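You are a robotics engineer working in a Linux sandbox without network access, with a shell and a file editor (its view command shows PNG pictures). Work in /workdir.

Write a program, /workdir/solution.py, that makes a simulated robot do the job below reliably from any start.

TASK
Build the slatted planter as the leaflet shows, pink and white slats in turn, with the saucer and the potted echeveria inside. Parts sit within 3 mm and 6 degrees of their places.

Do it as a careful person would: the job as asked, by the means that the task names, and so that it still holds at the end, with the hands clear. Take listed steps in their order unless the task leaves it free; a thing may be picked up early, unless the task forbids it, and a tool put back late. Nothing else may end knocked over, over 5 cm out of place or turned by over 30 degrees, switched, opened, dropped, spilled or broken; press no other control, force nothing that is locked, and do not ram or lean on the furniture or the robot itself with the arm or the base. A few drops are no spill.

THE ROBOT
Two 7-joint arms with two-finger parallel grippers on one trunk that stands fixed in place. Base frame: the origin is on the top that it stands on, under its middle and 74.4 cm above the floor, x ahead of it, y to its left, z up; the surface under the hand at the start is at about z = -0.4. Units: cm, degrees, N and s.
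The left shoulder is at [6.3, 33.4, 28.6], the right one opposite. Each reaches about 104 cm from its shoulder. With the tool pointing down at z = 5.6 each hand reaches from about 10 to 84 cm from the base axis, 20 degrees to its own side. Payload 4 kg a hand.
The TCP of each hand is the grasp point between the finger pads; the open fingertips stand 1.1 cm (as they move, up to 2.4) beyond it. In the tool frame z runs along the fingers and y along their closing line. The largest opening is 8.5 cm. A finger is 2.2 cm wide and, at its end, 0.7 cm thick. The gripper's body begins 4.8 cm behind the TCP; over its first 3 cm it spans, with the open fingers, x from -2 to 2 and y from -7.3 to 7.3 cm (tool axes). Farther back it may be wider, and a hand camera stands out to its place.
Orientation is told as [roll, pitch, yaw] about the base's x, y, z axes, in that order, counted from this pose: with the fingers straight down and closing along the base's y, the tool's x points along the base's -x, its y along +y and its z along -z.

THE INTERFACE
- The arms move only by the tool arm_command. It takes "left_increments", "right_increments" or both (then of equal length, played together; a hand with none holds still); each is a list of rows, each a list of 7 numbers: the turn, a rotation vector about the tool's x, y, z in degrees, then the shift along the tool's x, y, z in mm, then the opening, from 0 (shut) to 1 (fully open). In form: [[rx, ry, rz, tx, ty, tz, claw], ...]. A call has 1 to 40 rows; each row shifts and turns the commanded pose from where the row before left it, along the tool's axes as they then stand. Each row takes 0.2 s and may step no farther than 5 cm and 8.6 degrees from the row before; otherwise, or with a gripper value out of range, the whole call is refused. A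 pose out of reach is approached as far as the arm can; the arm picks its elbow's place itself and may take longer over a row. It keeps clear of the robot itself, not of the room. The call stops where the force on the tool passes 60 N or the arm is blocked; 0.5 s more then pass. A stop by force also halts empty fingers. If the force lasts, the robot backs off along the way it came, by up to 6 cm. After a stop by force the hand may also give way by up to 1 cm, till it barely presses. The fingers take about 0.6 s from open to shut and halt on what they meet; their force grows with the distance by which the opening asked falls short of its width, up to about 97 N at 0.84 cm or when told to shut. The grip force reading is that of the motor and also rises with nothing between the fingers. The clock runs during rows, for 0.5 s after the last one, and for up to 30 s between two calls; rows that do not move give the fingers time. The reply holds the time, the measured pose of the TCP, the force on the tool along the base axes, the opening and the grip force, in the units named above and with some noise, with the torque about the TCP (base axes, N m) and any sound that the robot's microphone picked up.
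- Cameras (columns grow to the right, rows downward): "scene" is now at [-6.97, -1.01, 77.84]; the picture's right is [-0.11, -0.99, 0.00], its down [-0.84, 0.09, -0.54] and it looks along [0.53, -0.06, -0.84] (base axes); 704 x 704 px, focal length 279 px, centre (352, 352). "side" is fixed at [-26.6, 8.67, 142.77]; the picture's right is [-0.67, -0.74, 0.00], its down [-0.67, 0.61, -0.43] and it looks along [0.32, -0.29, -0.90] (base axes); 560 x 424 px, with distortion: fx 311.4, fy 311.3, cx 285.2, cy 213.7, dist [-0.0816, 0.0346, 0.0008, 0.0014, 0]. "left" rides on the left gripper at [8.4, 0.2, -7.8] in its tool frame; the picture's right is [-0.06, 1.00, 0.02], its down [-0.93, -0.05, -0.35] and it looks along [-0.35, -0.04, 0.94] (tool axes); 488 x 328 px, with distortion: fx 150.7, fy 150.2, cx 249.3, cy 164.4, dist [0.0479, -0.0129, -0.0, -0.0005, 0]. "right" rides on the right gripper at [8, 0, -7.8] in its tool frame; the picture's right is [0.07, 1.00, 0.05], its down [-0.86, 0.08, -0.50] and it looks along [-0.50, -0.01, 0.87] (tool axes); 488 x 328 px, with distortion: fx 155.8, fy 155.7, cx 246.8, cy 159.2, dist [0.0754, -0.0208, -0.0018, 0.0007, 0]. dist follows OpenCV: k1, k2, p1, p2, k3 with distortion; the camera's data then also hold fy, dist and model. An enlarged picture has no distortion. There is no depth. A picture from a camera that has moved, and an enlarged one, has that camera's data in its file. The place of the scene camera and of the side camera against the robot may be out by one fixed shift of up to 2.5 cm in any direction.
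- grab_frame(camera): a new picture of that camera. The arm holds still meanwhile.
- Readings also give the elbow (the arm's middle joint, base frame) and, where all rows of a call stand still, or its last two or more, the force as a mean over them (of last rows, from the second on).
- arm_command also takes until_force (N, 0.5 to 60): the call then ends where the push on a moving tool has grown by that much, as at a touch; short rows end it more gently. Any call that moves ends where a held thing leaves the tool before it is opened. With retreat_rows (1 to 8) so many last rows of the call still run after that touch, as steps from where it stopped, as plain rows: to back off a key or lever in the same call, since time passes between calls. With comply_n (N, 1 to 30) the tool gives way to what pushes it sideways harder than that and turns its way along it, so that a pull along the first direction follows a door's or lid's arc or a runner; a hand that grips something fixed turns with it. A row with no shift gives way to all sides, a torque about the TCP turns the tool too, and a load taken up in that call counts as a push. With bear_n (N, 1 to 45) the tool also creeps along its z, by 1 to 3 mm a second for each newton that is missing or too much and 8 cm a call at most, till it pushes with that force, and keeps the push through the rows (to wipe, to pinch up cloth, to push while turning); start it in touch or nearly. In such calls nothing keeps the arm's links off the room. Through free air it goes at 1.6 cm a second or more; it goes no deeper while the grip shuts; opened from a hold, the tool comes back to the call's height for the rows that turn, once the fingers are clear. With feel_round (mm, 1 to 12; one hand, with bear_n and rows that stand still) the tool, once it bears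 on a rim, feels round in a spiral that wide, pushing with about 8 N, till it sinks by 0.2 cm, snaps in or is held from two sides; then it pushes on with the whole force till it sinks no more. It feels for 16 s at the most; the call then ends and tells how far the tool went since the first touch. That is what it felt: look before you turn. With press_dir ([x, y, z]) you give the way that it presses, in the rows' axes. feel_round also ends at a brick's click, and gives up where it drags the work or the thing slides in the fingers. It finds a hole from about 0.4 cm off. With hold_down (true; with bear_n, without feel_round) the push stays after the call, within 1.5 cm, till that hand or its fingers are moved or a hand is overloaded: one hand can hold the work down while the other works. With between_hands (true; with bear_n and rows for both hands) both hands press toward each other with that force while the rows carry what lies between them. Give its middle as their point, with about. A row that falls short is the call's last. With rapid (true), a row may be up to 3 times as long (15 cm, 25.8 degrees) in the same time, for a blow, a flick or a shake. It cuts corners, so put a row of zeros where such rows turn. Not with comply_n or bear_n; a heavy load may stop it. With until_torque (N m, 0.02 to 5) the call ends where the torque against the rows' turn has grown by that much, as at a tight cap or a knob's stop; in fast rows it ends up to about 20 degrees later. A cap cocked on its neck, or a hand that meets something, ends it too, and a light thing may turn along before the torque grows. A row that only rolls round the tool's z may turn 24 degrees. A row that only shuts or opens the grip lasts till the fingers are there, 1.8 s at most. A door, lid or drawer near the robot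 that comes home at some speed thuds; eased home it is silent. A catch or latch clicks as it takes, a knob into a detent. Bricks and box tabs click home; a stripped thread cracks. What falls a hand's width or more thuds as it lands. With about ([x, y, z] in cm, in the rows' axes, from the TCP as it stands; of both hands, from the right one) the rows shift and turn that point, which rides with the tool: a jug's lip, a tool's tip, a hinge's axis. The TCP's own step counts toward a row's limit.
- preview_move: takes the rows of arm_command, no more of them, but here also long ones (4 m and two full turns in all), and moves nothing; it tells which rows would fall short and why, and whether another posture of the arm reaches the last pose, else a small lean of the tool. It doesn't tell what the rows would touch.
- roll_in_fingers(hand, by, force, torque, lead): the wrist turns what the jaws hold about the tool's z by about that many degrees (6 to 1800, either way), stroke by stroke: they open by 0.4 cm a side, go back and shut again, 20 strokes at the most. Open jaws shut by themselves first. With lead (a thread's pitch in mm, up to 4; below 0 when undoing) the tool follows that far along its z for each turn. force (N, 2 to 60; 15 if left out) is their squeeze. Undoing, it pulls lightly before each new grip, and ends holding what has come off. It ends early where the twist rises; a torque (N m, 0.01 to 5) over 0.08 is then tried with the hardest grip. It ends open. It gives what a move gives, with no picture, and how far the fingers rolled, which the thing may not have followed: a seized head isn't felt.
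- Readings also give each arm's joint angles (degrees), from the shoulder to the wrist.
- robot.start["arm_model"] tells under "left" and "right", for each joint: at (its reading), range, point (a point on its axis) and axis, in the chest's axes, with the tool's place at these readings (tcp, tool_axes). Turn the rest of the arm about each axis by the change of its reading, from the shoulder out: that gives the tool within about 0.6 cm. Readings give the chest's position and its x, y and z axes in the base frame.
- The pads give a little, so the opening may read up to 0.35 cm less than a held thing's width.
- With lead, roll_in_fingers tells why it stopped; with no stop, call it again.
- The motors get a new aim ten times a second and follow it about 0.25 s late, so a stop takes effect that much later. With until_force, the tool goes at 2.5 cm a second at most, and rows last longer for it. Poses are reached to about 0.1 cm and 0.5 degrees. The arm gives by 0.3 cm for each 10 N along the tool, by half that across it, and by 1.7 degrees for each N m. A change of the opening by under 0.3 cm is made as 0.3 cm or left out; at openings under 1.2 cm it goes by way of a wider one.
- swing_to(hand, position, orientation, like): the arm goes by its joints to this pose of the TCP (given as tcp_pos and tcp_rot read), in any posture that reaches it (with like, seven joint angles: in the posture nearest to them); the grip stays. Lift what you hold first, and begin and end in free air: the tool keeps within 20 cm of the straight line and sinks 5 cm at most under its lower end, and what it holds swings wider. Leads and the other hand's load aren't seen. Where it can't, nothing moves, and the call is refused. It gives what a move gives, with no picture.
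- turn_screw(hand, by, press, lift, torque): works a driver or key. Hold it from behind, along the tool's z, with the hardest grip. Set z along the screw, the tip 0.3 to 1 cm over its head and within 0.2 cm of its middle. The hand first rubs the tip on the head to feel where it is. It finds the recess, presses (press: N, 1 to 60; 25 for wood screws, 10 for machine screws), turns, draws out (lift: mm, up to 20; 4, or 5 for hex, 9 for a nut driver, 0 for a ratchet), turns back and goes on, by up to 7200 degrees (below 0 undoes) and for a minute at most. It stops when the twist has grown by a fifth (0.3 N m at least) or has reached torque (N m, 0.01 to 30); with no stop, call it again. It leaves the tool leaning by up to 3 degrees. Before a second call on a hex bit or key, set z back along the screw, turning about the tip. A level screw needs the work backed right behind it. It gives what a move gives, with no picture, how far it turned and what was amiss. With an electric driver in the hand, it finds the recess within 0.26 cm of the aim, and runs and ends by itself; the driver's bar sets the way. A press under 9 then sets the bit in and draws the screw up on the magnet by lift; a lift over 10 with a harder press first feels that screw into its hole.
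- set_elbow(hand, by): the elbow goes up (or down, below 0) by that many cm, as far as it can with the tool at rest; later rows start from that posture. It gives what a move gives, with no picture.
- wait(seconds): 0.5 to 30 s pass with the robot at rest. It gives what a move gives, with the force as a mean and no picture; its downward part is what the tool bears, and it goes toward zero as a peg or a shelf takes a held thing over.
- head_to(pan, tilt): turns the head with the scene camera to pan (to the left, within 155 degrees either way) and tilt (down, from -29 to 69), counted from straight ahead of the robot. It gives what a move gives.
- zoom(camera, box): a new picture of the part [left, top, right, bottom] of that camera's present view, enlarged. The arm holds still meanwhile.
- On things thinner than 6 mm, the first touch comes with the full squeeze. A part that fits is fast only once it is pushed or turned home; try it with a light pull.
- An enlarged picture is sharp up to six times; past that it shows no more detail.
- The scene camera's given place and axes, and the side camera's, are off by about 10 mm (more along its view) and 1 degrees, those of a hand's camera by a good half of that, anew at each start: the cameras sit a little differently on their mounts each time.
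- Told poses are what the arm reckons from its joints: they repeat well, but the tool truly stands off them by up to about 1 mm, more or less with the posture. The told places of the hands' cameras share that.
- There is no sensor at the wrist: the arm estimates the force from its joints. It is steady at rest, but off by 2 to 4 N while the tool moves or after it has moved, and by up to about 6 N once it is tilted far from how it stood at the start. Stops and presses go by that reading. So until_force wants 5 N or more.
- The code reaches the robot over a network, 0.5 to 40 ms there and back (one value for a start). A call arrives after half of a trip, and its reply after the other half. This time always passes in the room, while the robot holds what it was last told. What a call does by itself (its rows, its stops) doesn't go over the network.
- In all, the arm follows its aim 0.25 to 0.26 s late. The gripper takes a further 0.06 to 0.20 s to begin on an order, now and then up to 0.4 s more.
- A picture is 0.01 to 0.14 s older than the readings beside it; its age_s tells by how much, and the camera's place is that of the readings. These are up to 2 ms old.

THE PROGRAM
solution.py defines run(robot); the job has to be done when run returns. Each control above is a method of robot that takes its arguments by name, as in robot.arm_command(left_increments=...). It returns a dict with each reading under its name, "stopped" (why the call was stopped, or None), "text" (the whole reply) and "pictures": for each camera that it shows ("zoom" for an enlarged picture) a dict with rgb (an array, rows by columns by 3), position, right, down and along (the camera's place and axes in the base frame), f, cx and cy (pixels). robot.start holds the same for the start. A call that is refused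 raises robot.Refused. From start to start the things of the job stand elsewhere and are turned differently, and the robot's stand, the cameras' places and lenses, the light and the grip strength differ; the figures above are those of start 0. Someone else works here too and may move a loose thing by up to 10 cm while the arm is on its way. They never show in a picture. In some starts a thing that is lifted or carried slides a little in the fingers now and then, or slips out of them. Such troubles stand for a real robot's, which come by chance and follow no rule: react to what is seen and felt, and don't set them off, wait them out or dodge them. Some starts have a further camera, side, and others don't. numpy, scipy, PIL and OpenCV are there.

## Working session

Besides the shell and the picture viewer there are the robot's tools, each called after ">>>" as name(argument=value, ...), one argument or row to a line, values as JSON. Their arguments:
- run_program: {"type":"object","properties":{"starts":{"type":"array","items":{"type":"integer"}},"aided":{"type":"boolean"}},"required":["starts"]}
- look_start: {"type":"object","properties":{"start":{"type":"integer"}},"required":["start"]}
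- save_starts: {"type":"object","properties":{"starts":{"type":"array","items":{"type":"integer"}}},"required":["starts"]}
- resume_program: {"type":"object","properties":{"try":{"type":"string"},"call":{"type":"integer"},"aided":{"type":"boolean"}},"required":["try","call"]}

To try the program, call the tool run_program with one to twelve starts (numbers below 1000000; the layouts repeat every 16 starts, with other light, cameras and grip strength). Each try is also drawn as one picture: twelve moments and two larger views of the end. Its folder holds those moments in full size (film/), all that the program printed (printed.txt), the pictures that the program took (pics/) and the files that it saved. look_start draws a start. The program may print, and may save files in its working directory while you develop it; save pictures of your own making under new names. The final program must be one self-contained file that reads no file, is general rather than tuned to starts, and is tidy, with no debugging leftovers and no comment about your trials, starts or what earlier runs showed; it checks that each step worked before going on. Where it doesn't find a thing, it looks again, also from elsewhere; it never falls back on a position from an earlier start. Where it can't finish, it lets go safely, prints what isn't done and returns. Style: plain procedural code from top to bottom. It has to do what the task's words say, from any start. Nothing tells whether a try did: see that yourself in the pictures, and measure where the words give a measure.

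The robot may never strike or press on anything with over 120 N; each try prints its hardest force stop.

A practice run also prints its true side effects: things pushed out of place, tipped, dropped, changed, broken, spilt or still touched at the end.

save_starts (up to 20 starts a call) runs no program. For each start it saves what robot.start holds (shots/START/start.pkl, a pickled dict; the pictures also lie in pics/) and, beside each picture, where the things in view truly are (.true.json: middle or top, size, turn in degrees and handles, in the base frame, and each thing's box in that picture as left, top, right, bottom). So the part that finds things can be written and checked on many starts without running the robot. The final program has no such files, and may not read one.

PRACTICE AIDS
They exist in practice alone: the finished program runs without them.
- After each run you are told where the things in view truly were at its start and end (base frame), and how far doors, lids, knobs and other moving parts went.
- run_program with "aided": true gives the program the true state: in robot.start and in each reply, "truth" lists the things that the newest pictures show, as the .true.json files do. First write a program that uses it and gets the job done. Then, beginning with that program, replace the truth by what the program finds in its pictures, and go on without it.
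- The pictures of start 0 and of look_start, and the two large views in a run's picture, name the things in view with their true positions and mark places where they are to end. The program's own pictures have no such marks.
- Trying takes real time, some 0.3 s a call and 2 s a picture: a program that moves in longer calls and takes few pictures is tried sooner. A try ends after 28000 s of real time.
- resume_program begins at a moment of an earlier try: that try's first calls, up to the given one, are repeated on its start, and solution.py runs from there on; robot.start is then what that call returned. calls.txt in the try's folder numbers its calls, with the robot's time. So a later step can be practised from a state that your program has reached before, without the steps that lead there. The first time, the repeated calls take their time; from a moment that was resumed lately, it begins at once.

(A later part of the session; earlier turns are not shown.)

```bash
cd /workdir/dev && cat p1.py p2.py
```

```text
"""Builds the slatted planter: saucer, pink slats, white slats, top ring, potted echeveria.

Lengths are in cm and angles in degrees. A pose is a 4 x 4 matrix in the base frame.
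Parts are found by fitting edge models of them to enlarged pictures.
"""
from itertools import combinations, product

import cv2
import numpy as np
from scipy.optimize import least_squares
from scipy.spatial import cKDTree
from scipy.spatial.transform import Rotation

# Proportions of the kit. Its true size is measured with the cameras.
PLATE_R, BASE_H, BASE_BORE, BASE_DEPTH = 5.05, 1.7, 3.045, 1.0
RING_H, RING_BORE = 1.0, 3.036
SLOT_R, BASE_SLOT, RING_SLOT = 3.913, (1.745, 0.593), (1.783, 0.625)
SLAT_W, SLAT_T, SLAT_L = 2.55, 0.577, 6.78
TENON_W, TENON_L, CHAMFER_W, CHAMFER_L = 1.715, 1.04, 0.188, 0.32
RACK_L, RACK_W, RACK_H, RACK_PITCH = 17.0, 2.83, 1.4, 4.01
SAUCER_R, SAUCER_BORE, SAUCER_H, SAUCER_FLOOR = 2.8, 2.52, 2.1, 0.3
POT_R, POT_BORE, POT_COLLAR, POT_NECK, POT_FOOT, POT_H, PLANT_H = 2.706, 2.39, 1.73, 2.52, 1.96, 8.1, 2.3
BOARD_L, BOARD_W, BOARD_H, BOARD_BACK = 80.0, 29.5, 0.9, 3.8

# Each colour's hue, the hue's leeway and its least strength, in log(red / green) and log(blue / green)
# against the board.
HUES = {'wood': (-54, 22, 0.27), 'pink': (8, 26, 0.25), 'blue': (125, 35, 0.18), 'clay': (-31, 19, 0.44)}

FULL_OPENING = 8.5
CRUISE = 14.5  # an empty hand travels this high over the board
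TOUCH = 8  # the push, in N, that counts as a touch
SURE = 0.45  # the share of a model's edges that has to show in the pictures

SIDE = {'left': 1, 'right': -1}
OTHER = {'left': 'right', 'right': 'left'}
X, Y, Z = np.eye(3)
inv = np.linalg.inv
norm = np.linalg.norm


# ---------------------------------------------------------------- geometry

def shift(*offset):
    pose = np.eye(4)
    pose[:3, 3] = np.ravel(offset)
    return pose


def turn(vector):
    """The pose that turns by a rotation vector."""
    pose = np.eye(4)
    pose[:3, :3] = cv2.Rodrigues(np.radians(np.array(vector, float)))[0]
    return pose


def pointing_down(position, yaw):
    return shift(position) @ turn(Z * yaw) @ turn(Y * 180)


def yaw_of(tool):
    return heading(tool[:, 1]) - 90


def turn_of(pose):
    return Rotation.from_matrix(pose[:3, :3]).as_rotvec(degrees=True)


def nudged(pose, offset, vector=(0, 0, 0)):
    """The pose shifted, and turned about its own origin, along the base axes."""
    return shift(pose[:3, 3] + offset) @ turn(vector) @ shift(-pose[:3, 3]) @ pose


def gap(pose, goal):
    """The shift and the turn that lead from one pose to another, as six numbers."""
    return np.r_[goal[:3, 3] - pose[:3, 3], turn_of(goal @ inv(pose))]


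def carry(pose, points):
    return np.asarray(points, float) @ pose[:3, :3].T + pose[:3, 3]


def unit(vectors):
    return vectors / np.maximum(norm(vectors, axis=-1, keepdims=True), 1e-9)


def wrap(angle, period=360):
    return (angle + period / 2) % period - period / 2


def heading(vector):
    return np.degrees(np.arctan2(vector[1], vector[0]))


def between(a, b):
    return np.degrees(np.arccos(np.clip(unit(a) @ unit(b), -1, 1)))


def swing(a, b):
    """The shortest rotation vector that takes direction a to direction b."""
    return unit(np.cross(a, b)) * between(a, b)


def circle(radius, z, count=32, phase=0.0):
    angles = (np.arange(count) + phase) * 2 * np.pi / count
    return np.c_[radius * np.cos(angles), radius * np.sin(angles), np.full(count, float(z))]


def grid(*axes):
    return np.stack(np.meshgrid(*axes, indexing='ij'), -1).reshape(-1, len(axes)).astype(float)


def steps(reach, step):
    count = int(round(reach / step))
    return np.arange(-count, count + 1) * step


# ---------------------------------------------------------------- models of the parts
# An edge sample is a row of: point, tangent, the normals of its two faces, and a flag
# that it shows only as an outline. A box is a pair of its pose and its half sizes.

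def edge(a, b, face1, face2, count, outline=False):
    a, b = np.array(a, float), np.array(b, float)
    points = a + np.outer((np.arange(count) + 0.75) / (count + 0.5), b - a)
    return np.c_[points, np.tile(np.r_[unit(b - a), face1, face2, outline], (count, 1))]


def rim(corners, count, face=Z, hole=False, outline=False):
    """The edges round a level face, or round a hole in it; corners run anticlockwise."""
    return np.vstack([edge(a, b, face, unit(np.cross(b - a, Z)) * (-1 if hole else 1), count, outline)
                      for a, b in zip(corners, np.roll(corners, -1, 0))])


def flanks(top, bottom, count, outline=False):
    """The upright edges of a prism or cone."""
    faces = unit(np.cross(np.roll(top, -1, 0) - top, top - bottom))
    return np.vstack([edge(a, b, f, g, count, outline)
                      for a, b, f, g in zip(top, bottom, faces, np.roll(faces, 1, 0))])


def oblong(length, width, z):
    return np.array([[x * length / 2, y * width / 2, z] for x, y in ((1, 1), (-1, 1), (-1, -1), (1, -1))])


def box(low, high, pose=np.eye(4)):
    low, high = np.array(low, float), np.array(high, float)
    return pose @ shift((low + high) / 2), abs(high - low) / 2


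def round_wall(inner, outer, bottom, top, count=8):
    half = outer * np.tan(np.pi / count)
    return [box((inner, -half, bottom), (outer, half, top), turn(Z * 360 * k / count)) for k in range(count)]


def slot_frame(k, scale):
    """Slot k in the frame of the base or ring; its x runs along the slot."""
    return turn(Z * 45 * k) @ shift(SLOT_R * scale, 0, 0) @ turn(Z * 90)


def plate_model(height, bore, slot):
    top = circle(PLATE_R / np.cos(np.pi / 8), 0, 8, 0.5)
    edges = [rim(top, 10, outline=True), rim(circle(bore, 0, 64), 1, hole=True)]
    edges += [rim(carry(slot_frame(k, 1), oblong(*slot, 0)), 4, hole=True) for k in range(8)]
    paint = np.vstack([circle(4.65, 0, 16), circle(3.4, 0, 8, 0.5)])
    return edges, round_wall(bore, PLATE_R, -height, 0), paint


def slat_model():
    end, shoulder = SLAT_L / 2, SLAT_L / 2 - TENON_L
    edges = [flanks(oblong(SLAT_W, SLAT_T, shoulder), oblong(SLAT_W, SLAT_T, -shoulder), 12)]
    for way in (1, -1):
        root, neck = oblong(TENON_W, SLAT_T, way * shoulder), oblong(TENON_W, SLAT_T, way * (end - CHAMFER_L))
        tip = oblong(TENON_W - 2 * CHAMFER_W, SLAT_T - 2 * CHAMFER_W, way * end)
        outer = oblong(SLAT_W, SLAT_T, way * shoulder)
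        walls = np.array([Y, -X, -Y, X])
        slopes = unit(walls * CHAMFER_L + way * Z * CHAMFER_W)
        for i, j in ((0, 1), (1, 2), (2, 3), (3, 0)):
            edges += [edge(tip[i], tip[j], way * Z, slopes[i], 2 if i % 2 else 5),
                      edge(neck[i], neck[j], walls[i], slopes[i], 3 if i % 2 else 5),
                      edge(root[j], neck[j], walls[i], walls[j], 2),
                      edge(root[i], outer[i], way * Z, Y * np.sign(root[i, 1]), 2)]
            if i % 2:
                edges.append(edge(outer[i], outer[j], way * Z, walls[i], 4))
    body, tenons = np.array([SLAT_W / 2, SLAT_T / 2, shoulder]), np.array([TENON_W / 2, SLAT_T / 2, end - CHAMFER_L])
    paint = np.vstack([grid([-0.95, 0, 0.95], [0], steps(2, 1)), grid([-0.5, 0.5], [0], [-3, 3])])
    return edges, [box(-body, body), box(-tenons, tenons)], paint


def rack_model():
    solid = box((-RACK_L / 2, -RACK_W / 2, -RACK_H), (RACK_L / 2, RACK_W / 2, 0))
    return [rim(oblong(RACK_L, RACK_W, 0), 16)], [solid], grid(steps(8, 2), [-0.9, 0.9], [0])


def saucer_model():
    top, bottom = circle(SAUCER_R, -0.05, 64), circle(SAUCER_R, SAUCER_FLOOR - SAUCER_H, 64)
    edges = [rim(top, 1), rim(circle(SAUCER_BORE, -0.05, 64), 1, hole=True),
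             rim(bottom, 1, -Z, outline=True), flanks(top, bottom, 4, True)]
    boxes = round_wall(SAUCER_BORE, SAUCER_R - 0.08, -SAUCER_H, -0.05, 12)
    boxes += round_wall(0, SAUCER_BORE, -SAUCER_H, SAUCER_FLOOR - SAUCER_H)
    return edges, boxes, np.vstack([circle(2.55, 0, 16), circle(2.0, 0, 8)])


def pot_model():
    top, collar = circle(POT_R, -0.03, 64), circle(POT_R, -POT_COLLAR, 64)
    neck, foot = circle(POT_NECK, -POT_COLLAR, 64), circle(POT_FOOT, -POT_H, 64)
    edges = [rim(top, 1, outline=True), rim(circle(POT_BORE, -0.03, 64), 1, hole=True, outline=True),
             rim(collar, 1, -Z, outline=True), rim(foot, 1, -Z, outline=True),
             flanks(top, collar, 3, True), flanks(neck, foot, 12, True)]
    boxes = round_wall(0, POT_R - 0.1, -POT_COLLAR, -0.1, 12) + round_wall(0, 1.9, 0, PLANT_H - 0.7)
    for share in (0, 1 / 3, 2 / 3):
        low = -POT_H + share * (POT_H - POT_COLLAR)
        boxes += round_wall(0, 0.92 * (POT_FOOT + share * (POT_NECK - POT_FOOT)), low, -POT_COLLAR)
    boxes.append(box((-0.9, -0.9, 0), (0.9, 0.9, PLANT_H)))
    return edges, boxes, np.vstack([circle(2.5, -0.6, 12), circle(2.0, -5, 12), circle(1.6, -7.5, 16)])


def skin(boxes, spacing=0.45):
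    """Points that cover the faces of the boxes."""
    points = []
    for pose, half in boxes:
        inside = grid(*[np.linspace(-h, h, int(2 * h / spacing) + 2) for h in half])
        points.append(carry(pose, inside[(abs(inside) > half - 1e-6).any(1)]))
    points = np.vstack(points)
    return points[np.unique(np.round(points / (spacing / 2)), axis=0, return_index=True)[1]]


def placed(pose, boxes):
    return [(pose @ own, half) for own, half in boxes]


def joined(members):
    """One model out of pairs of a model and its pose."""
    edges = [np.c_[carry(pose, model['edges'][:, :3]), model['edges'][:, 3:12] @ np.kron(np.eye(3), pose[:3, :3].T),
                   model['edges'][:, 12]] for model, pose in members]
    return {'edges': np.vstack(edges), 'boxes': sum((placed(pose, model['boxes']) for model, pose in members), []),
            'skin': np.vstack([carry(pose, model['skin']) for model, pose in members])}


def rack_places(scale):
    """The poses of the four slats in a rack's frame."""
    return [shift(k * RACK_PITCH * scale, 0, (SLAT_L / 2 - BASE_DEPTH) * scale) for k in (-1.5, -0.5, 0.5, 1.5)]


def make_models(scale):
    shapes = {'base': plate_model(BASE_H, BASE_BORE, BASE_SLOT), 'ring': plate_model(RING_H, RING_BORE, RING_SLOT),
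              'slat': slat_model(), 'rack': rack_model(), 'saucer': saucer_model(), 'pot': pot_model()}
    models = {}
    for kind, (edges, boxes, paint) in shapes.items():
        edges = np.vstack(edges)
        edges[:, :3] *= scale
        boxes = [(nudged(pose, pose[:3, 3] * (scale - 1)), half * scale) for pose, half in boxes]
        models[kind] = {'edges': edges, 'boxes': boxes, 'paint': paint * scale, 'skin': skin(boxes)}
    models['base']['paint'] = np.vstack([models['base']['paint'], circle(1.4, 0, 16)])
    cleats = [box((5.2, -1.85, -BASE_H), (5.85, 1.85, -0.6), turn(Z * yaw)) for yaw in range(0, 360, 90)]
    models['cleats'] = {'skin': skin(cleats) * scale}
    models['full rack'] = joined([(models['rack'], np.eye(4))] + [(models['slat'], p) for p in rack_places(scale)])
    return models


def bounds(model):
    """The box round a model."""
    return box(model['skin'].min(0), model['skin'].max(0))


def fingertip(opening):
    """How far the fingertips stand beyond the TCP; they swing on links as they open."""
    return np.sqrt(5.8 ** 2 - (opening / 2 - 0.6) ** 2) - 3.41


def gripper_boxes(opening):
    """The gripper's body, fingers and links in the tool frame."""
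    tip, pad = fingertip(opening), opening / 2
    boxes = [box((-2, -6.2 - 0.26 * pad, -10), (2, 6.2 + 0.26 * pad, -6.3)), box((-2, -4, -6.3), (2, 4, -4.8))]
    for way in (1, -1):
        joint = np.array([0, way * (pad + 2.55), tip - 5.1])
        knuckle = np.array([0, way * (5.5 + 0.2 * pad), -6.35 - 0.56 * pad])
        link = shift(joint) @ turn(swing(Z, knuckle - joint))
        boxes += [box((-1.1, way * pad, tip - 3.8), (1.1, way * (pad + 0.72), tip)),
                  box((-0.75, way * pad, tip - 3.8), (0.75, way * (pad + 1.3), tip - 0.5)),
                  box((-1.9, way * pad, -6.3), (1.9, way * (pad + 1.5), tip - 3.8)),
                  box((-1.4, way * pad, -6.3), (1.4, way * (pad + 2.2), tip - 4.1)),
                  box((-1.4, -0.8, -0.6), (1.4, 0.8, norm(knuckle - joint)), link)]
    return boxes


def hand_boxes(opening):
    """The gripper with the wrist and the camera."""
    return gripper_boxes(opening) + [box((-4.6, -4.6, -30), (4.6, 4.6, -7.8)), box((3, -2.5, -13), (11.5, 2.5, -6.5))]


# ---------------------------------------------------------------- fitting models to pictures

def make_view(picture, pose, board):
    """A picture with its camera's pose, its colour slopes and the board's colour in that camera."""
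    image = np.log(cv2.GaussianBlur(picture['rgb'].astype(np.float32), (0, 0), 1.0) + 15)
    return {'image': image, 'pose': pose, 'f': picture['f'], 'board': board, 'hides': [],
            'centre': np.array([picture['cx'], picture['cy']]) - 0.5,
            'slopes': [cv2.Sobel(image, cv2.CV_32F, dx, 1 - dx, scale=1 / 8) for dx in (1, 0)]}


def project(view, points):
    local = (points - view['pose'][:3, 3]) @ view['pose'][:3, :3]
    return view['centre'] + view['f'] * local[..., :2] / np.maximum(local[..., 2:], 0.1)


def on_level(view, pixels, height):
    """Where the pixels' rays come down to this height."""
    flat = (pixels - view['centre']) / view['f']
    rays = np.concatenate([flat, np.ones_like(flat[..., :1])], -1) @ view['pose'][:3, :3].T
    return view['pose'][:3, 3] + rays * (height - view['pose'][2, 3]) / np.minimum(rays[..., 2:], -1e-3)


def in_frame(view, pixels, margin=3):
    return ((pixels >= margin) & (pixels < np.array(view['image'].shape[1::-1]) - margin)).all(-1)


def pixels_per_cm(view, point):
    return view['f'] / max(3.0, (point - view['pose'][:3, 3]) @ view['pose'][:3, 2])


def pick(image, pixels):
    """The image's values at the nearest pixels."""
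    spots = np.clip(np.rint(pixels).astype(int), 0, np.array(image.shape[1::-1]) - 1)
    return image[spots[..., 1], spots[..., 0]]


def colour_map(view, colour):
    """How well each pixel matches the colour, from 0 to 1."""
    shade = view['image'] - view['board']
    red, blue = shade[..., 0] - shade[..., 1], shade[..., 2] - shade[..., 1]
    strength = np.hypot(red, blue)
    if colour == 'white':  # it is warmer than the board, but less so where it is very bright
        light = shade.mean(-1)
        warmth = red - blue + 0.3 * np.maximum(light - 0.25, 0)
        return np.clip(np.min([(warmth - 0.05) / 0.06, (0.32 - strength) / 0.08, (light + 0.8) / 0.2], 0), 0, 1)
    hue, leeway, least = HUES[colour]
    off = abs(wrap(heading((red, blue)) - hue))
    return np.clip(2.5 - 2 * off / leeway, 0, 1) * np.clip(3 * strength / least - 2.5, 0, 1)


def hidden(eye, points, boxes):
    """Which of the points lie behind one of the boxes, as seen from the eye."""
    if not boxes or not len(points):
        return np.zeros(len(points), bool)
    poses = np.array([pose for pose, _ in boxes])
    halves = np.array([half for _, half in boxes])[:, None] - 0.02
    origins = (points[None] - poses[:, None, :3, 3]) @ poses[:, :3, :3]
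    rays = unit(eye - points)[None] @ poses[:, :3, :3] + 1e-9
    a, b = (-halves - origins) / rays, (halves - origins) / rays
    enter, leave = np.minimum(a, b).max(2), np.maximum(a, b).min(2)
    return ((enter < leave) & (leave > 0.15) & (leave < norm(eye - points, axis=1))).any(0)


def visible_edges(view, model, pose, others):
    edges = model['edges']
    eye = carry(inv(pose), view['pose'][:3, 3])
    sight = unit(eye - edges[:, :3])
    front1, front2 = (sight * edges[:, 6:9]).sum(1) > 0, (sight * edges[:, 9:12]).sum(1) > 0
    edges = edges[np.where(edges[:, 12] > 0, front1 != front2, front1 | front2)]
    edges = edges[~hidden(eye, edges[:, :3], model['boxes'])]
    points = carry(pose, edges[:, :3])
    return edges[in_frame(view, project(view, points)) & ~hidden(view['pose'][:3, 3], points, others + view['hides'])]


def edges_in_picture(view, edges, pose):
    """The samples' places in the room and in the picture, and the edges' normals in the picture."""
    points = carry(pose, edges[:, :3])
    pixels = project(view, points)
    along = unit(project(view, carry(pose, edges[:, :3] + 0.01 * edges[:, 3:6])) - pixels)
    return points, pixels, along[:, ::-1] * (1, -1)


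def nearest_edges(view, pixels, normals, reach):
    """How far along each normal the picture shows an edge, and how clearly (0 to 1)."""
    offsets = steps(reach + 1, 1)
    along = normals[:, ::-1] * (1, -1)
    slope_x = slope_y = 0
    for aside in (-2, 0, 2):
        spots = (pixels[:, None] + offsets[:, None] * normals[:, None] + aside * along[:, None]).astype(np.float32)
        slope_x = slope_x + cv2.remap(view['slopes'][0], spots, None, cv2.INTER_LINEAR) / 3
        slope_y = slope_y + cv2.remap(view['slopes'][1], spots, None, cv2.INTER_LINEAR) / 3
    across = norm(slope_x * normals[:, None, :1] + slope_y * normals[:, None, 1:], axis=2)
    askew = norm(slope_x * along[:, None, :1] + slope_y * along[:, None, 1:], axis=2)[:, 1:-1]
    before, middle, after = across[:, :-2], across[:, 1:-1], across[:, 2:]
    peaks = (middle >= before) & (middle > after) & (middle > 0.01) & (middle > 1.7 * askew)
    clear = peaks * middle / (middle + 0.03)
    best = np.arange(len(pixels)), np.argmax(clear * np.exp(-(offsets[1:-1] / reach) ** 2), 1)
    fraction = (before[best] - after[best]) / np.minimum(2 * (before[best] + after[best] - 2 * middle[best]), -1e-9)
    return offsets[1:-1][best[1]] + np.clip(fraction, -0.5, 0.5), clear[best]


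def fit(views, model, pose, spread, others=(), reach=0.25):
    """Refines a pose by the pictures' edges; gives it and the share of the model's edges that are seen there.

    spread tells how far the true pose may lie from the given one: three shifts and three turns.
    """
    expected, stiffness, share = pose, 1 / np.array(spread, float) ** 2, 0.0
    for step, part in enumerate((1, 1, 0.7, 0.5, 0.35, 0.25, 0.2, 0.2)):
        if step in (0, 3):
            seen = [visible_edges(view, model, pose, list(others)) for view in views]
        matrix, pull, hits = np.diag(stiffness), stiffness * gap(pose, expected), []
        for view, edges in zip(views, seen):
            if not len(edges):
                continue
            points, pixels, normals = edges_in_picture(view, edges, pose)
            density = pixels_per_cm(view, pose[:3, 3])
            window = max(2.5, 0.06 * density, reach * part * density)
            misses, clear = nearest_edges(view, pixels, normals, window)
            rates = np.stack([((project(view, points + 0.01 * axis) - pixels) * normals).sum(1) * 100
                              for axis in (X, Y, Z)], 1)
            rates = np.c_[rates, np.radians(np.cross(points - pose[:3, 3], rates))]
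            weights = clear / (1 + (misses / (0.4 * window)) ** 2) / (0.8 * window) ** 2
            matrix += rates.T @ (rates * weights[:, None])
            pull += rates.T @ (weights * misses)
            hits.append((clear > 0) & (abs(misses) < max(1.3, 0.035 * density)))
        if not hits:
            return pose, 0.0
        change = np.linalg.solve(matrix, pull)
        pose = nudged(pose, change[:3], change[3:])
        hits = np.concatenate(hits)
        share = hits.sum() / max(len(hits), 25)
    return pose, share


def edge_maps(view, slack):
    """For eight directions, how near each pixel is to an edge that faces that way."""
    size = max(1, int(round(slack)))
    if size not in view:
        slope_x, slope_y = view['slopes']
        across = [norm(slope_x * np.cos(a) + slope_y * np.sin(a), axis=2) for a in np.arange(8) * np.pi / 8]
        disc = cv2.getStructuringElement(cv2.MORPH_ELLIPSE, (size | 1, size | 1))
        maps = [np.maximum(across[k] - across[k - 4] - 0.005, 0) for k in range(8)]
        view[size] = np.array([cv2.GaussianBlur(cv2.dilate(m / (m + 0.03), disc), (0, 0), size / 2) for m in maps],
                              np.float32)
    return view[size]


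def search(views, model, poses, offsets, slack, colour=None, others=(), keep=3):
    """Tries the poses at all the offsets; gives the best few that differ from each other."""
    scores = np.zeros((len(poses), len(offsets)))
    for view in views:
        maps = edge_maps(view, slack * pixels_per_cm(view, poses[0][:3, 3]))
        paint = colour_map(view, colour) if colour else None
        for row, pose in zip(scores, poses):
            edges = visible_edges(view, model, pose, list(others))
            points, _, normals = edges_in_picture(view, edges[::1 + len(edges) // 160], pose)
            ways = np.rint(np.arctan2(normals[:, 1], normals[:, 0]) * 8 / np.pi).astype(int) % 8
            pixels = project(view, points + offsets[:, None])
            spots = np.clip(np.rint(pixels).astype(int), 0, np.array(maps.shape[:0:-1]) - 1)
            row += (maps[ways, spots[..., 1], spots[..., 0]] * in_frame(view, pixels)).sum(1) / max(len(points), 25)
            if colour:
                row += 0.4 * pick(paint, project(view, carry(pose, model['paint']) + offsets[:, None])).mean(1)
    found = []
    for index in np.argsort(-scores, axis=None)[:300]:
        pose = shift(offsets[index % len(offsets)]) @ poses[index // len(offsets)]
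        if all(norm(gap(pose, other) * (1, 1, 1, 0.05, 0.05, 0.05)) > 2.1 * slack for other in found):
            found.append(pose)
            if len(found) == keep:
                break
    return found


def colour_share(views, model, pose, colour, others=()):
    """The share of the part's visible surface that has the colour."""
    values = []
    for view in views:
        points = carry(pose, model['paint'])
        pixels = project(view, points)
        pixels = pixels[in_frame(view, pixels) & ~hidden(view['pose'][:3, 3], points, list(others) + view['hides'])]
        values += list(colour_map({'image': pick(view['image'], pixels), 'board': view['board']}, colour))
    return np.mean(values) if values else 0.0


def colour_spots(view, model, colour, places, count):
    """Those of the places where an upright part best matches the picture's colours."""
    pixels = project(view, model['paint'] + places[:, None])
    scores = (pick(cv2.blur(colour_map(view, colour), (3, 3)), pixels) * in_frame(view, pixels)).mean(1)
    spots = []
    while len(spots) < count and scores.max() > 0.2:
        spots.append(places[np.argmax(scores)])
        scores[norm(places - spots[-1], axis=1) < 5] = 0
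    return spots


def solve_mount(cameras, sightings):
    """From sightings of the base at scale 1: the camera's error on its mount, the base's pose and the kit's scale."""
    first, noise = cameras[0] @ sightings[0], (0.03, 0.03, 0.04, 0.25, 0.25, 0.12)

    def unpack(v):
        return shift(v[:3]) @ turn(v[3:6]), shift(v[6:9]) @ turn(Z * v[9]), v[10]

    def misfit(v):
        error, base, scale = unpack(v)
        rows = [gap(base, camera @ error @ nudged(seen, seen[:3, 3] * (scale - 1))) / noise
                for camera, seen in zip(cameras, sightings)]
        return np.r_[np.ravel(rows), v[:3] / 1.2, v[3:6] / 0.6]

    result = least_squares(misfit, np.r_[np.zeros(6), first[:3, 3], heading(first[:, 0]), 1], loss='soft_l1')
    return (*unpack(result.x), np.sqrt(np.mean(result.fun ** 2)))
```

```bash
cd /workdir/dev && cat p3.py
```

```text
# ---------------------------------------------------------------- what stands where
# A part is a dict of its kind, colour and pose; once it is built in, its seat is its pose in the base's frame.

def model_of(job, part):
    return job['models'][part['kind']]


def middle_of(job, part):
    return (part['pose'] @ bounds(model_of(job, part))[0])[:3, 3]


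def radius_of(job, part):
    return bounds(model_of(job, part))[1].max()


def is_upright(part):
    return abs(part['pose'][2, 2]) > 0.99


def board_level(job):
    return job['base']['pose'][2, 3] - BASE_H * job['scale']


def off_board(job, points):
    """How far the points lie outside the board's outline."""
    local = carry(inv(job['base']['pose']), points)[..., :2] / job['scale']
    return (abs(local - (BOARD_BACK, 0)) - (BOARD_W / 2, BOARD_L / 2)).max(-1)


def within_fence(job, points):
    """Whether the points are on the board, or on the strip of table at its sides and in front of it."""
    return np.minimum(off_board(job, points), off_board(job, points + 9 * job['base']['pose'][:3, 0])) < 3


def floor_under(job, points, margin=0.4):
    return board_level(job) - BOARD_H * (off_board(job, points) > margin)


def boxes_near(job, point, skip):
    """The boxes of the other parts that may hide this place from a camera."""
    return [solid for part in job['parts'] if part is not skip and norm(part['pose'][:2, 3] - point[:2]) < 16
            for solid in placed(part['pose'], model_of(job, part)['boxes'])]


def obstacles(job, skip):
    """Points on the other parts, and on a fence that keeps the hand off whatever stands round the board."""
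    back, side = (BOARD_BACK + BOARD_W / 2) * job['scale'] + 1, BOARD_L / 2 * job['scale'] + 4
    slope = grid([back], steps(side, 1.5), np.arange(0, 28, 1.2))
    slope[:, 0] += 0.65 * slope[:, 2]
    walls = grid(steps(30, 1.5), [-side, side], np.arange(0, 17, 1.5))
    fence = np.vstack([slope - Z * BASE_H, walls - Z * BASE_H, job['models']['cleats']['skin']])
    parts = [carry(part['pose'], model_of(job, part)['skin']) for part in job['parts'] if part is not skip]
    return np.vstack([carry(job['base']['pose'], fence)] + parts)


def clearance(job, boxes, points):
    """How far the boxes stay from the points, up to 3 cm; 0 where they touch one or the table."""
    least = 3.0
    for pose, half in boxes:
        corners = carry(pose, grid(*[(-1, 1)] * 3) * half)
        if (corners[:, 2] < floor_under(job, corners) + 0.06).any():
            return 0.0
        near = points[((points > corners.min(0) - least) & (points < corners.max(0) + least)).all(1)]
        beyond = abs((near - pose[:3, 3]) @ pose[:3, :3]) - half
        least = norm(np.maximum(beyond, 0), axis=1).min(initial=least)
    return least


# ---------------------------------------------------------------- moving the arms

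def tool_pose(job, hand):
    pose = shift(job['now'][hand + '_tcp_pos'])
    pose[:3, :3] = Rotation.from_euler('xyz', job['now'][hand + '_tcp_rot'], degrees=True).as_matrix()
    return pose @ turn(Y * 180)


def posture(job, hand, pose):
    """With the elbow up at this pose: the wrist's distance from the shoulder, its bend and its roll."""
    shoulder, upper_arm, forearm, tool = job['arms'][hand]
    wrist = pose[:3, 3] - tool * pose[:3, 2] - shoulder
    span, way = norm(wrist), unit(wrist)
    along = min(upper_arm, (upper_arm ** 2 - forearm ** 2 + span ** 2) / (2 * span))
    elbow = way * along + unit(Z - way[2] * way) * np.sqrt(upper_arm ** 2 - along ** 2)
    direction = (wrist - elbow) @ pose[:3, :3]
    return span, between(direction, Z), -heading(direction)


def strain(job, hand, pose):
    """How awkward the pose is for this arm; infinite near the limits of its joints."""
    span, bend, roll = posture(job, hand, pose)
    if not (25.3 < span < 71 and 14 < bend < 108 and abs(roll) < 140):
        return np.inf
    return (roll / 140) ** 2 + 2 * (span / 71) ** 4


def easy_yaw(job, hand, point):
    """A yaw that leaves the wrist of a hand over this point room to roll both ways."""
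    return heading(point - job['arms'][hand][0]) + 140 * SIDE[hand]


def route(job, hand, start, goal, stride):
    """Poses along a straight line; the wrist rolls the way that keeps it within its range."""
    offset, lean = goal[:3, 3] - start[:3, 3], swing(start[:3, 2], goal[:3, 2])
    roll = posture(job, hand, goal)[2] - posture(job, hand, start)[2]
    roll += wrap(heading((inv(turn(lean) @ start) @ goal)[:, 0]) - roll)
    count = int(max(norm(offset) / stride, np.hypot(norm(lean), roll) / 8)) + 1
    return [nudged(start, offset * t, lean * t) @ turn(Z * roll * t) for t in np.arange(1, count + 1) / count]


def move(job, hand, *goals, stride=4.0, rest=0, **options):
    """Leads the hand through the goals; tells whether it got there."""
    poses = [job['aim'][hand]]
    for goal in goals:
        poses += route(job, hand, poses[-1], goal, stride)
    poses += poses[-1:] * rest
    rows = [np.r_[turn_of(step), 10 * step[:3, 3], job['opening'][hand] / FULL_OPENING].round(6).tolist()
            for step in inv(poses[:-1]) @ poses[1:]]
    job['parked'].discard(hand)
    for first in range(0, len(rows), 40):
        job['now'] = job['robot'].arm_command(**{hand + '_increments': rows[first:first + 40]}, **options)
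        job['aim'][hand] = poses[min(first + 40, len(rows))]
        short = gap(job['aim'][hand], tool_pose(job, hand))
        if job['now']['stopped'] or norm(short[:3]) > 1.2 or norm(short[3:]) > 4:
            job['aim'][hand] = tool_pose(job, hand)
            return False
    return True


def settle(job, hand, goal, stride=2.5):
    """Moves to the goal and takes out what the readings say is left."""
    arrived = move(job, hand, goal, stride=stride, rest=1)
    for _ in range(2):
        left = gap(tool_pose(job, hand), goal)
        if not arrived or (norm(left[:3]) < 0.04 and norm(left[3:]) < 0.3):
            break
        job['aim'][hand] = tool_pose(job, hand)
        arrived = move(job, hand, goal, rest=1)
    return arrived


def set_opening(job, hand, opening):
    job['opening'][hand] = float(np.clip(opening, 0, FULL_OPENING))
    move(job, hand, rest=2)


def at_height(pose, height):
    return nudged(pose, Z * (height - pose[2, 3]))


def cruise_to(job, hand, goal):
    """Takes an empty hand up, and across to a goal that is clear of the parts, with the other arm out of the way."""
    park(job, OTHER[hand])
    start, height = job['aim'][hand], board_level(job) + CRUISE
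    ascent = [at_height(start, height)] if start[2, 3] < height - 0.5 else []
    return move(job, hand, *ascent, goal, rest=1)


def park(job, hand):
    """Takes the hand up and out to its own side, with the elbow up."""
    if hand in job['parked']:
        return
    start, side = job['aim'][hand], SIDE[hand]
    if start[2, 3] < 26:
        move(job, hand, at_height(start, 28))
    position = job['arms'][hand][0] + (24, 22 * side, 0)
    for like in ({'like': [-42, 10, 0, 110, 0, 60, 75]}, {}):
        try:
            job['now'] = job['robot'].swing_to(hand=hand, position=position.tolist(), orientation=[0, 0, 145 * side],
                                               **like)
            job['aim'][hand] = tool_pose(job, hand)
            break
        except job['robot'].Refused:
            move(job, hand, nudged(job['aim'][hand], position + (10, -10 * side, 4) - job['aim'][hand][:3, 3]))
    job['parked'].add(hand)


# ---------------------------------------------------------------- looking

def camera_pose(picture):
    pose = shift(picture['position'])
    pose[:3, :3] = Rotation.from_matrix(np.c_[picture['right'], picture['down'], picture['along']]).as_matrix()
    return pose


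def look(job, camera, point, radius):
    """An enlarged view of what lies within the radius of the point."""
    lens = job['lenses'][camera]
    holder = tool_pose(job, camera) if camera in SIDE else np.eye(4)
    local = carry(inv(holder @ job['mounts'][camera] @ job['errors'][camera]), point)
    size, density = np.array(lens['rgb'].shape[1::-1]), lens['f'] / max(local[2], 3)
    half = size * np.clip(radius * density / size[1], 1 / 12, 1 / 2)
    middle = np.clip((lens['cx'], lens['cy']) + density * local[:2], half, size - half)
    frame = np.rint(np.r_[middle - half, middle + half]).astype(int).tolist()
    picture = job['robot'].zoom(camera=camera, box=frame)['pictures']['zoom']
    view = make_view(picture, camera_pose(picture) @ job['errors'][camera], job['board'].get(camera))
    if camera in SIDE:
        view['hides'] = placed(holder, gripper_boxes(job['now'][camera + '_grip_width'] + 0.1))
    return view


def learn_board(job, camera, view, points):
    """Notes the board's colour in this camera, which all other colours are measured against."""
    pixels = project(view, points)
    view['board'] = job['board'][camera] = np.median(pick(view['image'], pixels[in_frame(view, pixels)]), 0)


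def look_around(job, hand, point, radius, yaw, count=2):
    """Views of the point from several places above it."""
    over = pointing_down((point[0], point[1], max(board_level(job) + CRUISE, point[2] + 11)), yaw)
    places = [over @ turn(Z * roll) @ shift(-x, y, -z) for roll in (0, 50, -50, 100, -100, 180) for z in (0, 6)
              for x, y in ((4, 7), (4, -7), (-1, 0), (7, 0), (0, 9), (0, -9))]
    places = [pose for pose in places if strain(job, hand, pose) < np.inf][:count]
    views = []
    for pose in sorted(places, key=lambda pose: norm(pose[:3, 3] - job['aim'][hand][:3, 3])):
        cruise_to(job, hand, pose)
        views.append(look(job, hand, point, radius))
    return views


def nearer_hand(job, point):
    return min(SIDE, key=lambda hand: norm(point - job['arms'][hand][0]))


def above_floor(job, part, pose):
    """The pose, raised where the part would sink into the board or the table."""
    points = carry(pose, model_of(job, part)['skin'])
    return nudged(pose, Z * max(0, (floor_under(job, points, -0.4) - points[:, 2]).max()))


def match(job, views, part, poses, offsets, slack, spread, keep=3):
    """The pose near the given ones that fits the views best, and the share of the part's edges seen there."""
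    model, others = model_of(job, part), boxes_near(job, poses[0][:3, 3], part)
    best = poses[0], 0.0
    for pose in search(views, model, poses, offsets, slack, part['colour'], others, keep):
        pose, share = fit(views, model, pose, spread, others, 1.3 * slack)
        if part['colour'] and colour_share(views, model, pose, part['colour'], others) < 0.35:
            share *= 0.6
        buried = any((abs(inv(frame) @ pose)[:3, 3] < half + 0.15).all() for frame, half in others)
        if share > best[1] and not (buried and part['kind'] == 'slat'):
            best = pose, share
    return best


def turned_about(part, pose):
    """The pose at the yaws that look different for an upright part."""
    return [pose @ turn(Z * yaw) for yaw in (steps(20, 5) if part['kind'] in ('base', 'ring') else [0])]


def locate(job, hand, part, yaw):
    """Measures a part about where it is believed to be; gives the views, or None if it isn't there."""
    reach = 0.6 if part['kind'] == 'slat' else 2.0
    views = look_around(job, hand, middle_of(job, part), radius_of(job, part) + reach, yaw)
    offsets = grid(steps(reach, 0.2), steps(reach, 0.2), steps(0.9, 0.45) if part['kind'] == 'ring' else [0])
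    pose, share = match(job, views, part, turned_about(part, part['pose']), offsets, 0.2, (1, 1, 0.2, 0.7, 0.7, 3))
    if share < SURE:
        return None
    part['pose'] = above_floor(job, part, pose)
    return views


def spot_upright(job, view, part, least=0.15):
    """Looks all over a wide view for the part standing upright; tells whether it is there."""
    places = grid(np.arange(8, 66, 0.5), np.arange(-56, 56, 0.5), [part['pose'][2, 3]])
    if part is not job['base']:
        places = places[within_fence(job, places) & (norm(places[:, :2] - job['base']['pose'][:2, 3], axis=1) > 6)]
    best = None, least
    for spot in colour_spots(view, model_of(job, part), part['colour'], places, 8):
        pose, share = match(job, [view], part, turned_about(part, shift(spot)),
                            grid(steps(1.5, 0.25), steps(1.5, 0.25), [0]), 0.25, (1, 1, 0.02, 0.1, 0.1, 3), 2)
        share *= colour_share([view], model_of(job, part), pose, part['colour'])
        best = max(best, (pose, share), key=lambda entry: entry[1])
    if best[0] is not None:
        part['pose'] = best[0]
    return best[0] is not None


def measure_planter(job, views, skip):
    """Measures the base with what is built on it: it has some play in its cleats, and the whole board can shift."""
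    built = [part for part in job['parts'] if 'seat' in part and part is not skip]
    model = joined([(model_of(job, part), part['seat']) for part in built if part['kind'] not in ('saucer', 'pot')])
    others = [solid for part in job['parts'] if part is skip or part['kind'] in ('saucer', 'pot')
              for solid in placed(part['pose'], model_of(job, part)['boxes'])]
    before, spread = job['base']['pose'], (0.2, 0.2, 0.005, 0.01, 0.01, 1)
    fits = [fit(views, model, before, spread, others, 0.2)]
    for reach, step, yaws in ((0.45, 0.15, [0]), (3, 0.2, steps(9, 3))):
        guesses = search(views, model, [before @ turn(Z * yaw) for yaw in yaws],
                         grid(steps(reach, step), steps(reach, step), [0]), step, None, others, 2)
        fits += [fit(views, model, guess, spread, others, 0.2) for guess in guesses]
        pose, share = max(fits, key=lambda entry: entry[1])
        if share > 0.6:
            break
    if share > SURE:
        for part in job['parts'] if norm(gap(before, pose)[:3]) > 0.6 else built:
            part['pose'] = pose @ inv(before) @ part['pose']
    return share > SURE


# ---------------------------------------------------------------- the first survey

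def begin(robot):
    """The record of the job: the robot's state, its cameras and the parts."""
    job = {'robot': robot, 'now': robot.start, 'scale': 1.0, 'models': make_models(1.0), 'parked': set(), 'board': {},
           'arms': {}, 'aim': {}, 'opening': {}, 'lenses': dict(robot.start['pictures']), 'mounts': {},
           'errors': {camera: np.eye(4) for camera in ('left', 'right', 'scene')},
           'base': {'kind': 'base', 'colour': 'wood', 'pose': shift(0, 0, BASE_H + 0.4), 'seat': np.eye(4)}}
    job['parts'] = [job['base']]
    for hand in SIDE:
        model = robot.start['arm_model'][hand]
        joints = np.array([model['point'][1], model['point'][3], model['point'][5], model['tcp']])
        job['arms'][hand] = joints[0] + robot.start['chest position'], *norm(np.diff(joints, axis=0), axis=1)
        job['aim'][hand], job['opening'][hand] = tool_pose(job, hand), FULL_OPENING
        job['mounts'][hand] = inv(job['aim'][hand]) @ camera_pose(job['lenses'][hand])
    return job


def look_from_head(job, point, radius, pan=0):
    """A view of the table from the head, with the arms out of the way."""
    for hand in SIDE:
        park(job, hand)
    if job.get('pan') != pan:
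        job['robot'].head_to(pan=pan, tilt=60)
        job['lenses']['scene'] = job['robot'].grab_frame(camera='scene')['pictures']['scene']
        job['pan'], job['mounts']['scene'] = pan, camera_pose(job['lenses']['scene'])
    return look(job, 'scene', point, radius)


def calibrate(job, hand):
    """Looks at the base from several sides to learn how the hand's camera sits, the base's pose and the kit's size."""
    model, base = make_models(1.0)['base'], job['base']['pose']
    cameras, sightings = [], []
    for yaw, pitch, aside, distance in ((130, 0, 0, 17), (50, 0, 0, 9), (130, -20, 0, 10), (130, 0, 7, 10),
                                        (130, 0, -7, 10), (210, 0, 0, 9)):
        aim = shift(base[:3, 3]) @ turn(Z * yaw * SIDE[hand]) @ turn(Y * (180 + pitch)) @ shift(-3, aside, -distance)
        park(job, OTHER[hand])
        move(job, hand, aim, rest=1)
        reach = 3.0 if sightings else 7.0
        view = look(job, hand, base[:3, 3], PLATE_R + reach - 1)
        poses = [base @ shift(0, 0, z) @ turn(Z * angle) for z, angle in product(steps(4, 0.5), steps(3, 3))]
        guesses = search([view], model, poses, grid(steps(reach, 0.2), steps(reach, 0.2), [0]), 0.2, keep=5)
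        guesses = [fit([view], model, guess, (1, 1, 1, 3, 3, 3), reach=0.3)[0] for guess in guesses]
        pose, share = max((fit([view], model, guess, (1, 1, 1, 3, 3, 3), reach=0.15) for guess in guesses),
                          key=lambda entry: entry[1])
        if share > 0.7:
            if not sightings:
                learn_board(job, hand, view, carry(pose, circle(PLATE_R + 3, -BASE_H, 96)))
            cameras.append(view['pose'])
            sightings.append(inv(view['pose']) @ pose)
            base = at_height(shift(pose[:3, 3]) @ turn(Z * heading(pose[:, 0])), base[2, 3])
    if len(sightings) < 5:
        return False
    error, base, scale, misfit = solve_mount(cameras, sightings)
    if misfit > 2.5:
        return False
    job['errors'][hand] = job['errors'][hand] @ error
    job['base']['pose'], job['scale'], job['models'] = base, scale, make_models(scale)
    return True


def find_slats(job, view):
    """Finds the two racks and the colour of each slat in them; the base's frame is set square to the racks."""
    base, slats = job['base']['pose'], []
    level = at_height(base, board_level(job) + RACK_H * job['scale'])
    offsets = grid(steps(20, 0.4), steps(36, 0.4), [0])
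    for _ in range(2):
        pose, = search([view], job['models']['full rack'], [level @ turn(Z * yaw) for yaw in (45, 90, 135)], offsets,
                       0.4, keep=1)
        offsets = offsets[norm(offsets + level[:3, 3] - pose[:3, 3], axis=1) > RACK_L]
        rack, hand = {'kind': 'full rack', 'colour': None, 'pose': pose}, nearer_hand(job, pose[:3, 3])
        views = locate(job, hand, rack, heading(pose[:, 0]) + 90)
        if not views:
            return False
        job['parts'].append({**rack, 'kind': 'rack', 'colour': 'wood'})
        job['base']['pose'] = base @ turn(Z * 45 * round(heading((inv(base) @ pose)[:, 0]) / 45 - 2))
        for place in rack_places(job['scale']):
            pose = rack['pose'] @ place
            pink = colour_share(views, job['models']['slat'], pose, 'pink') > 0.2
            slats.append({'kind': 'slat', 'colour': 'pink' if pink else 'white', 'pose': pose})
    job['parts'] += slats
    return sum(slat['colour'] == 'pink' for slat in slats) == 4


def survey(job):
    """Finds all the parts; gives the name of what it can't find."""
    missing = None
    for pan in (0, 12, -12):
        job['parts'] = [job['base']]
        view = look_from_head(job, 36 * X, 46, pan)
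        learn_board(job, 'scene', view, 35 * X + grid(steps(12, 0.5), steps(32, 0.5), [0]))
        if not (spot_upright(job, view, job['base']) and calibrate(job, 'right') and calibrate(job, 'left')):
            missing = 'base'
            continue
        base = job['base']['pose']
        spot_upright(job, view, job['base'])
        seen, _ = fit([view], job['models']['base'], job['base']['pose'], (2, 2, 2, 0.1, 0.1, 3))
        corrected = shift(base[:3, 3] - seen[:3, 3]) @ view['pose']
        job['errors']['scene'] = job['errors']['scene'] @ inv(view['pose']) @ corrected
        job['base']['pose'], view['pose'] = base, corrected
        missing = None if find_slats(job, view) else 'slats'
        for kind, colour, top in (('pot', 'clay', POT_H), ('saucer', 'blue', SAUCER_H), ('ring', 'wood', 1.9 * RING_H)):
            part = {'kind': kind, 'colour': colour, 'pose': shift(0, 0, board_level(job) + top * job['scale'])}
            job['parts'].append(part)
            if not spot_upright(job, view, part):
                missing = kind
            part['home'] = part['pose']
        if not missing:
            break
    return missing
```

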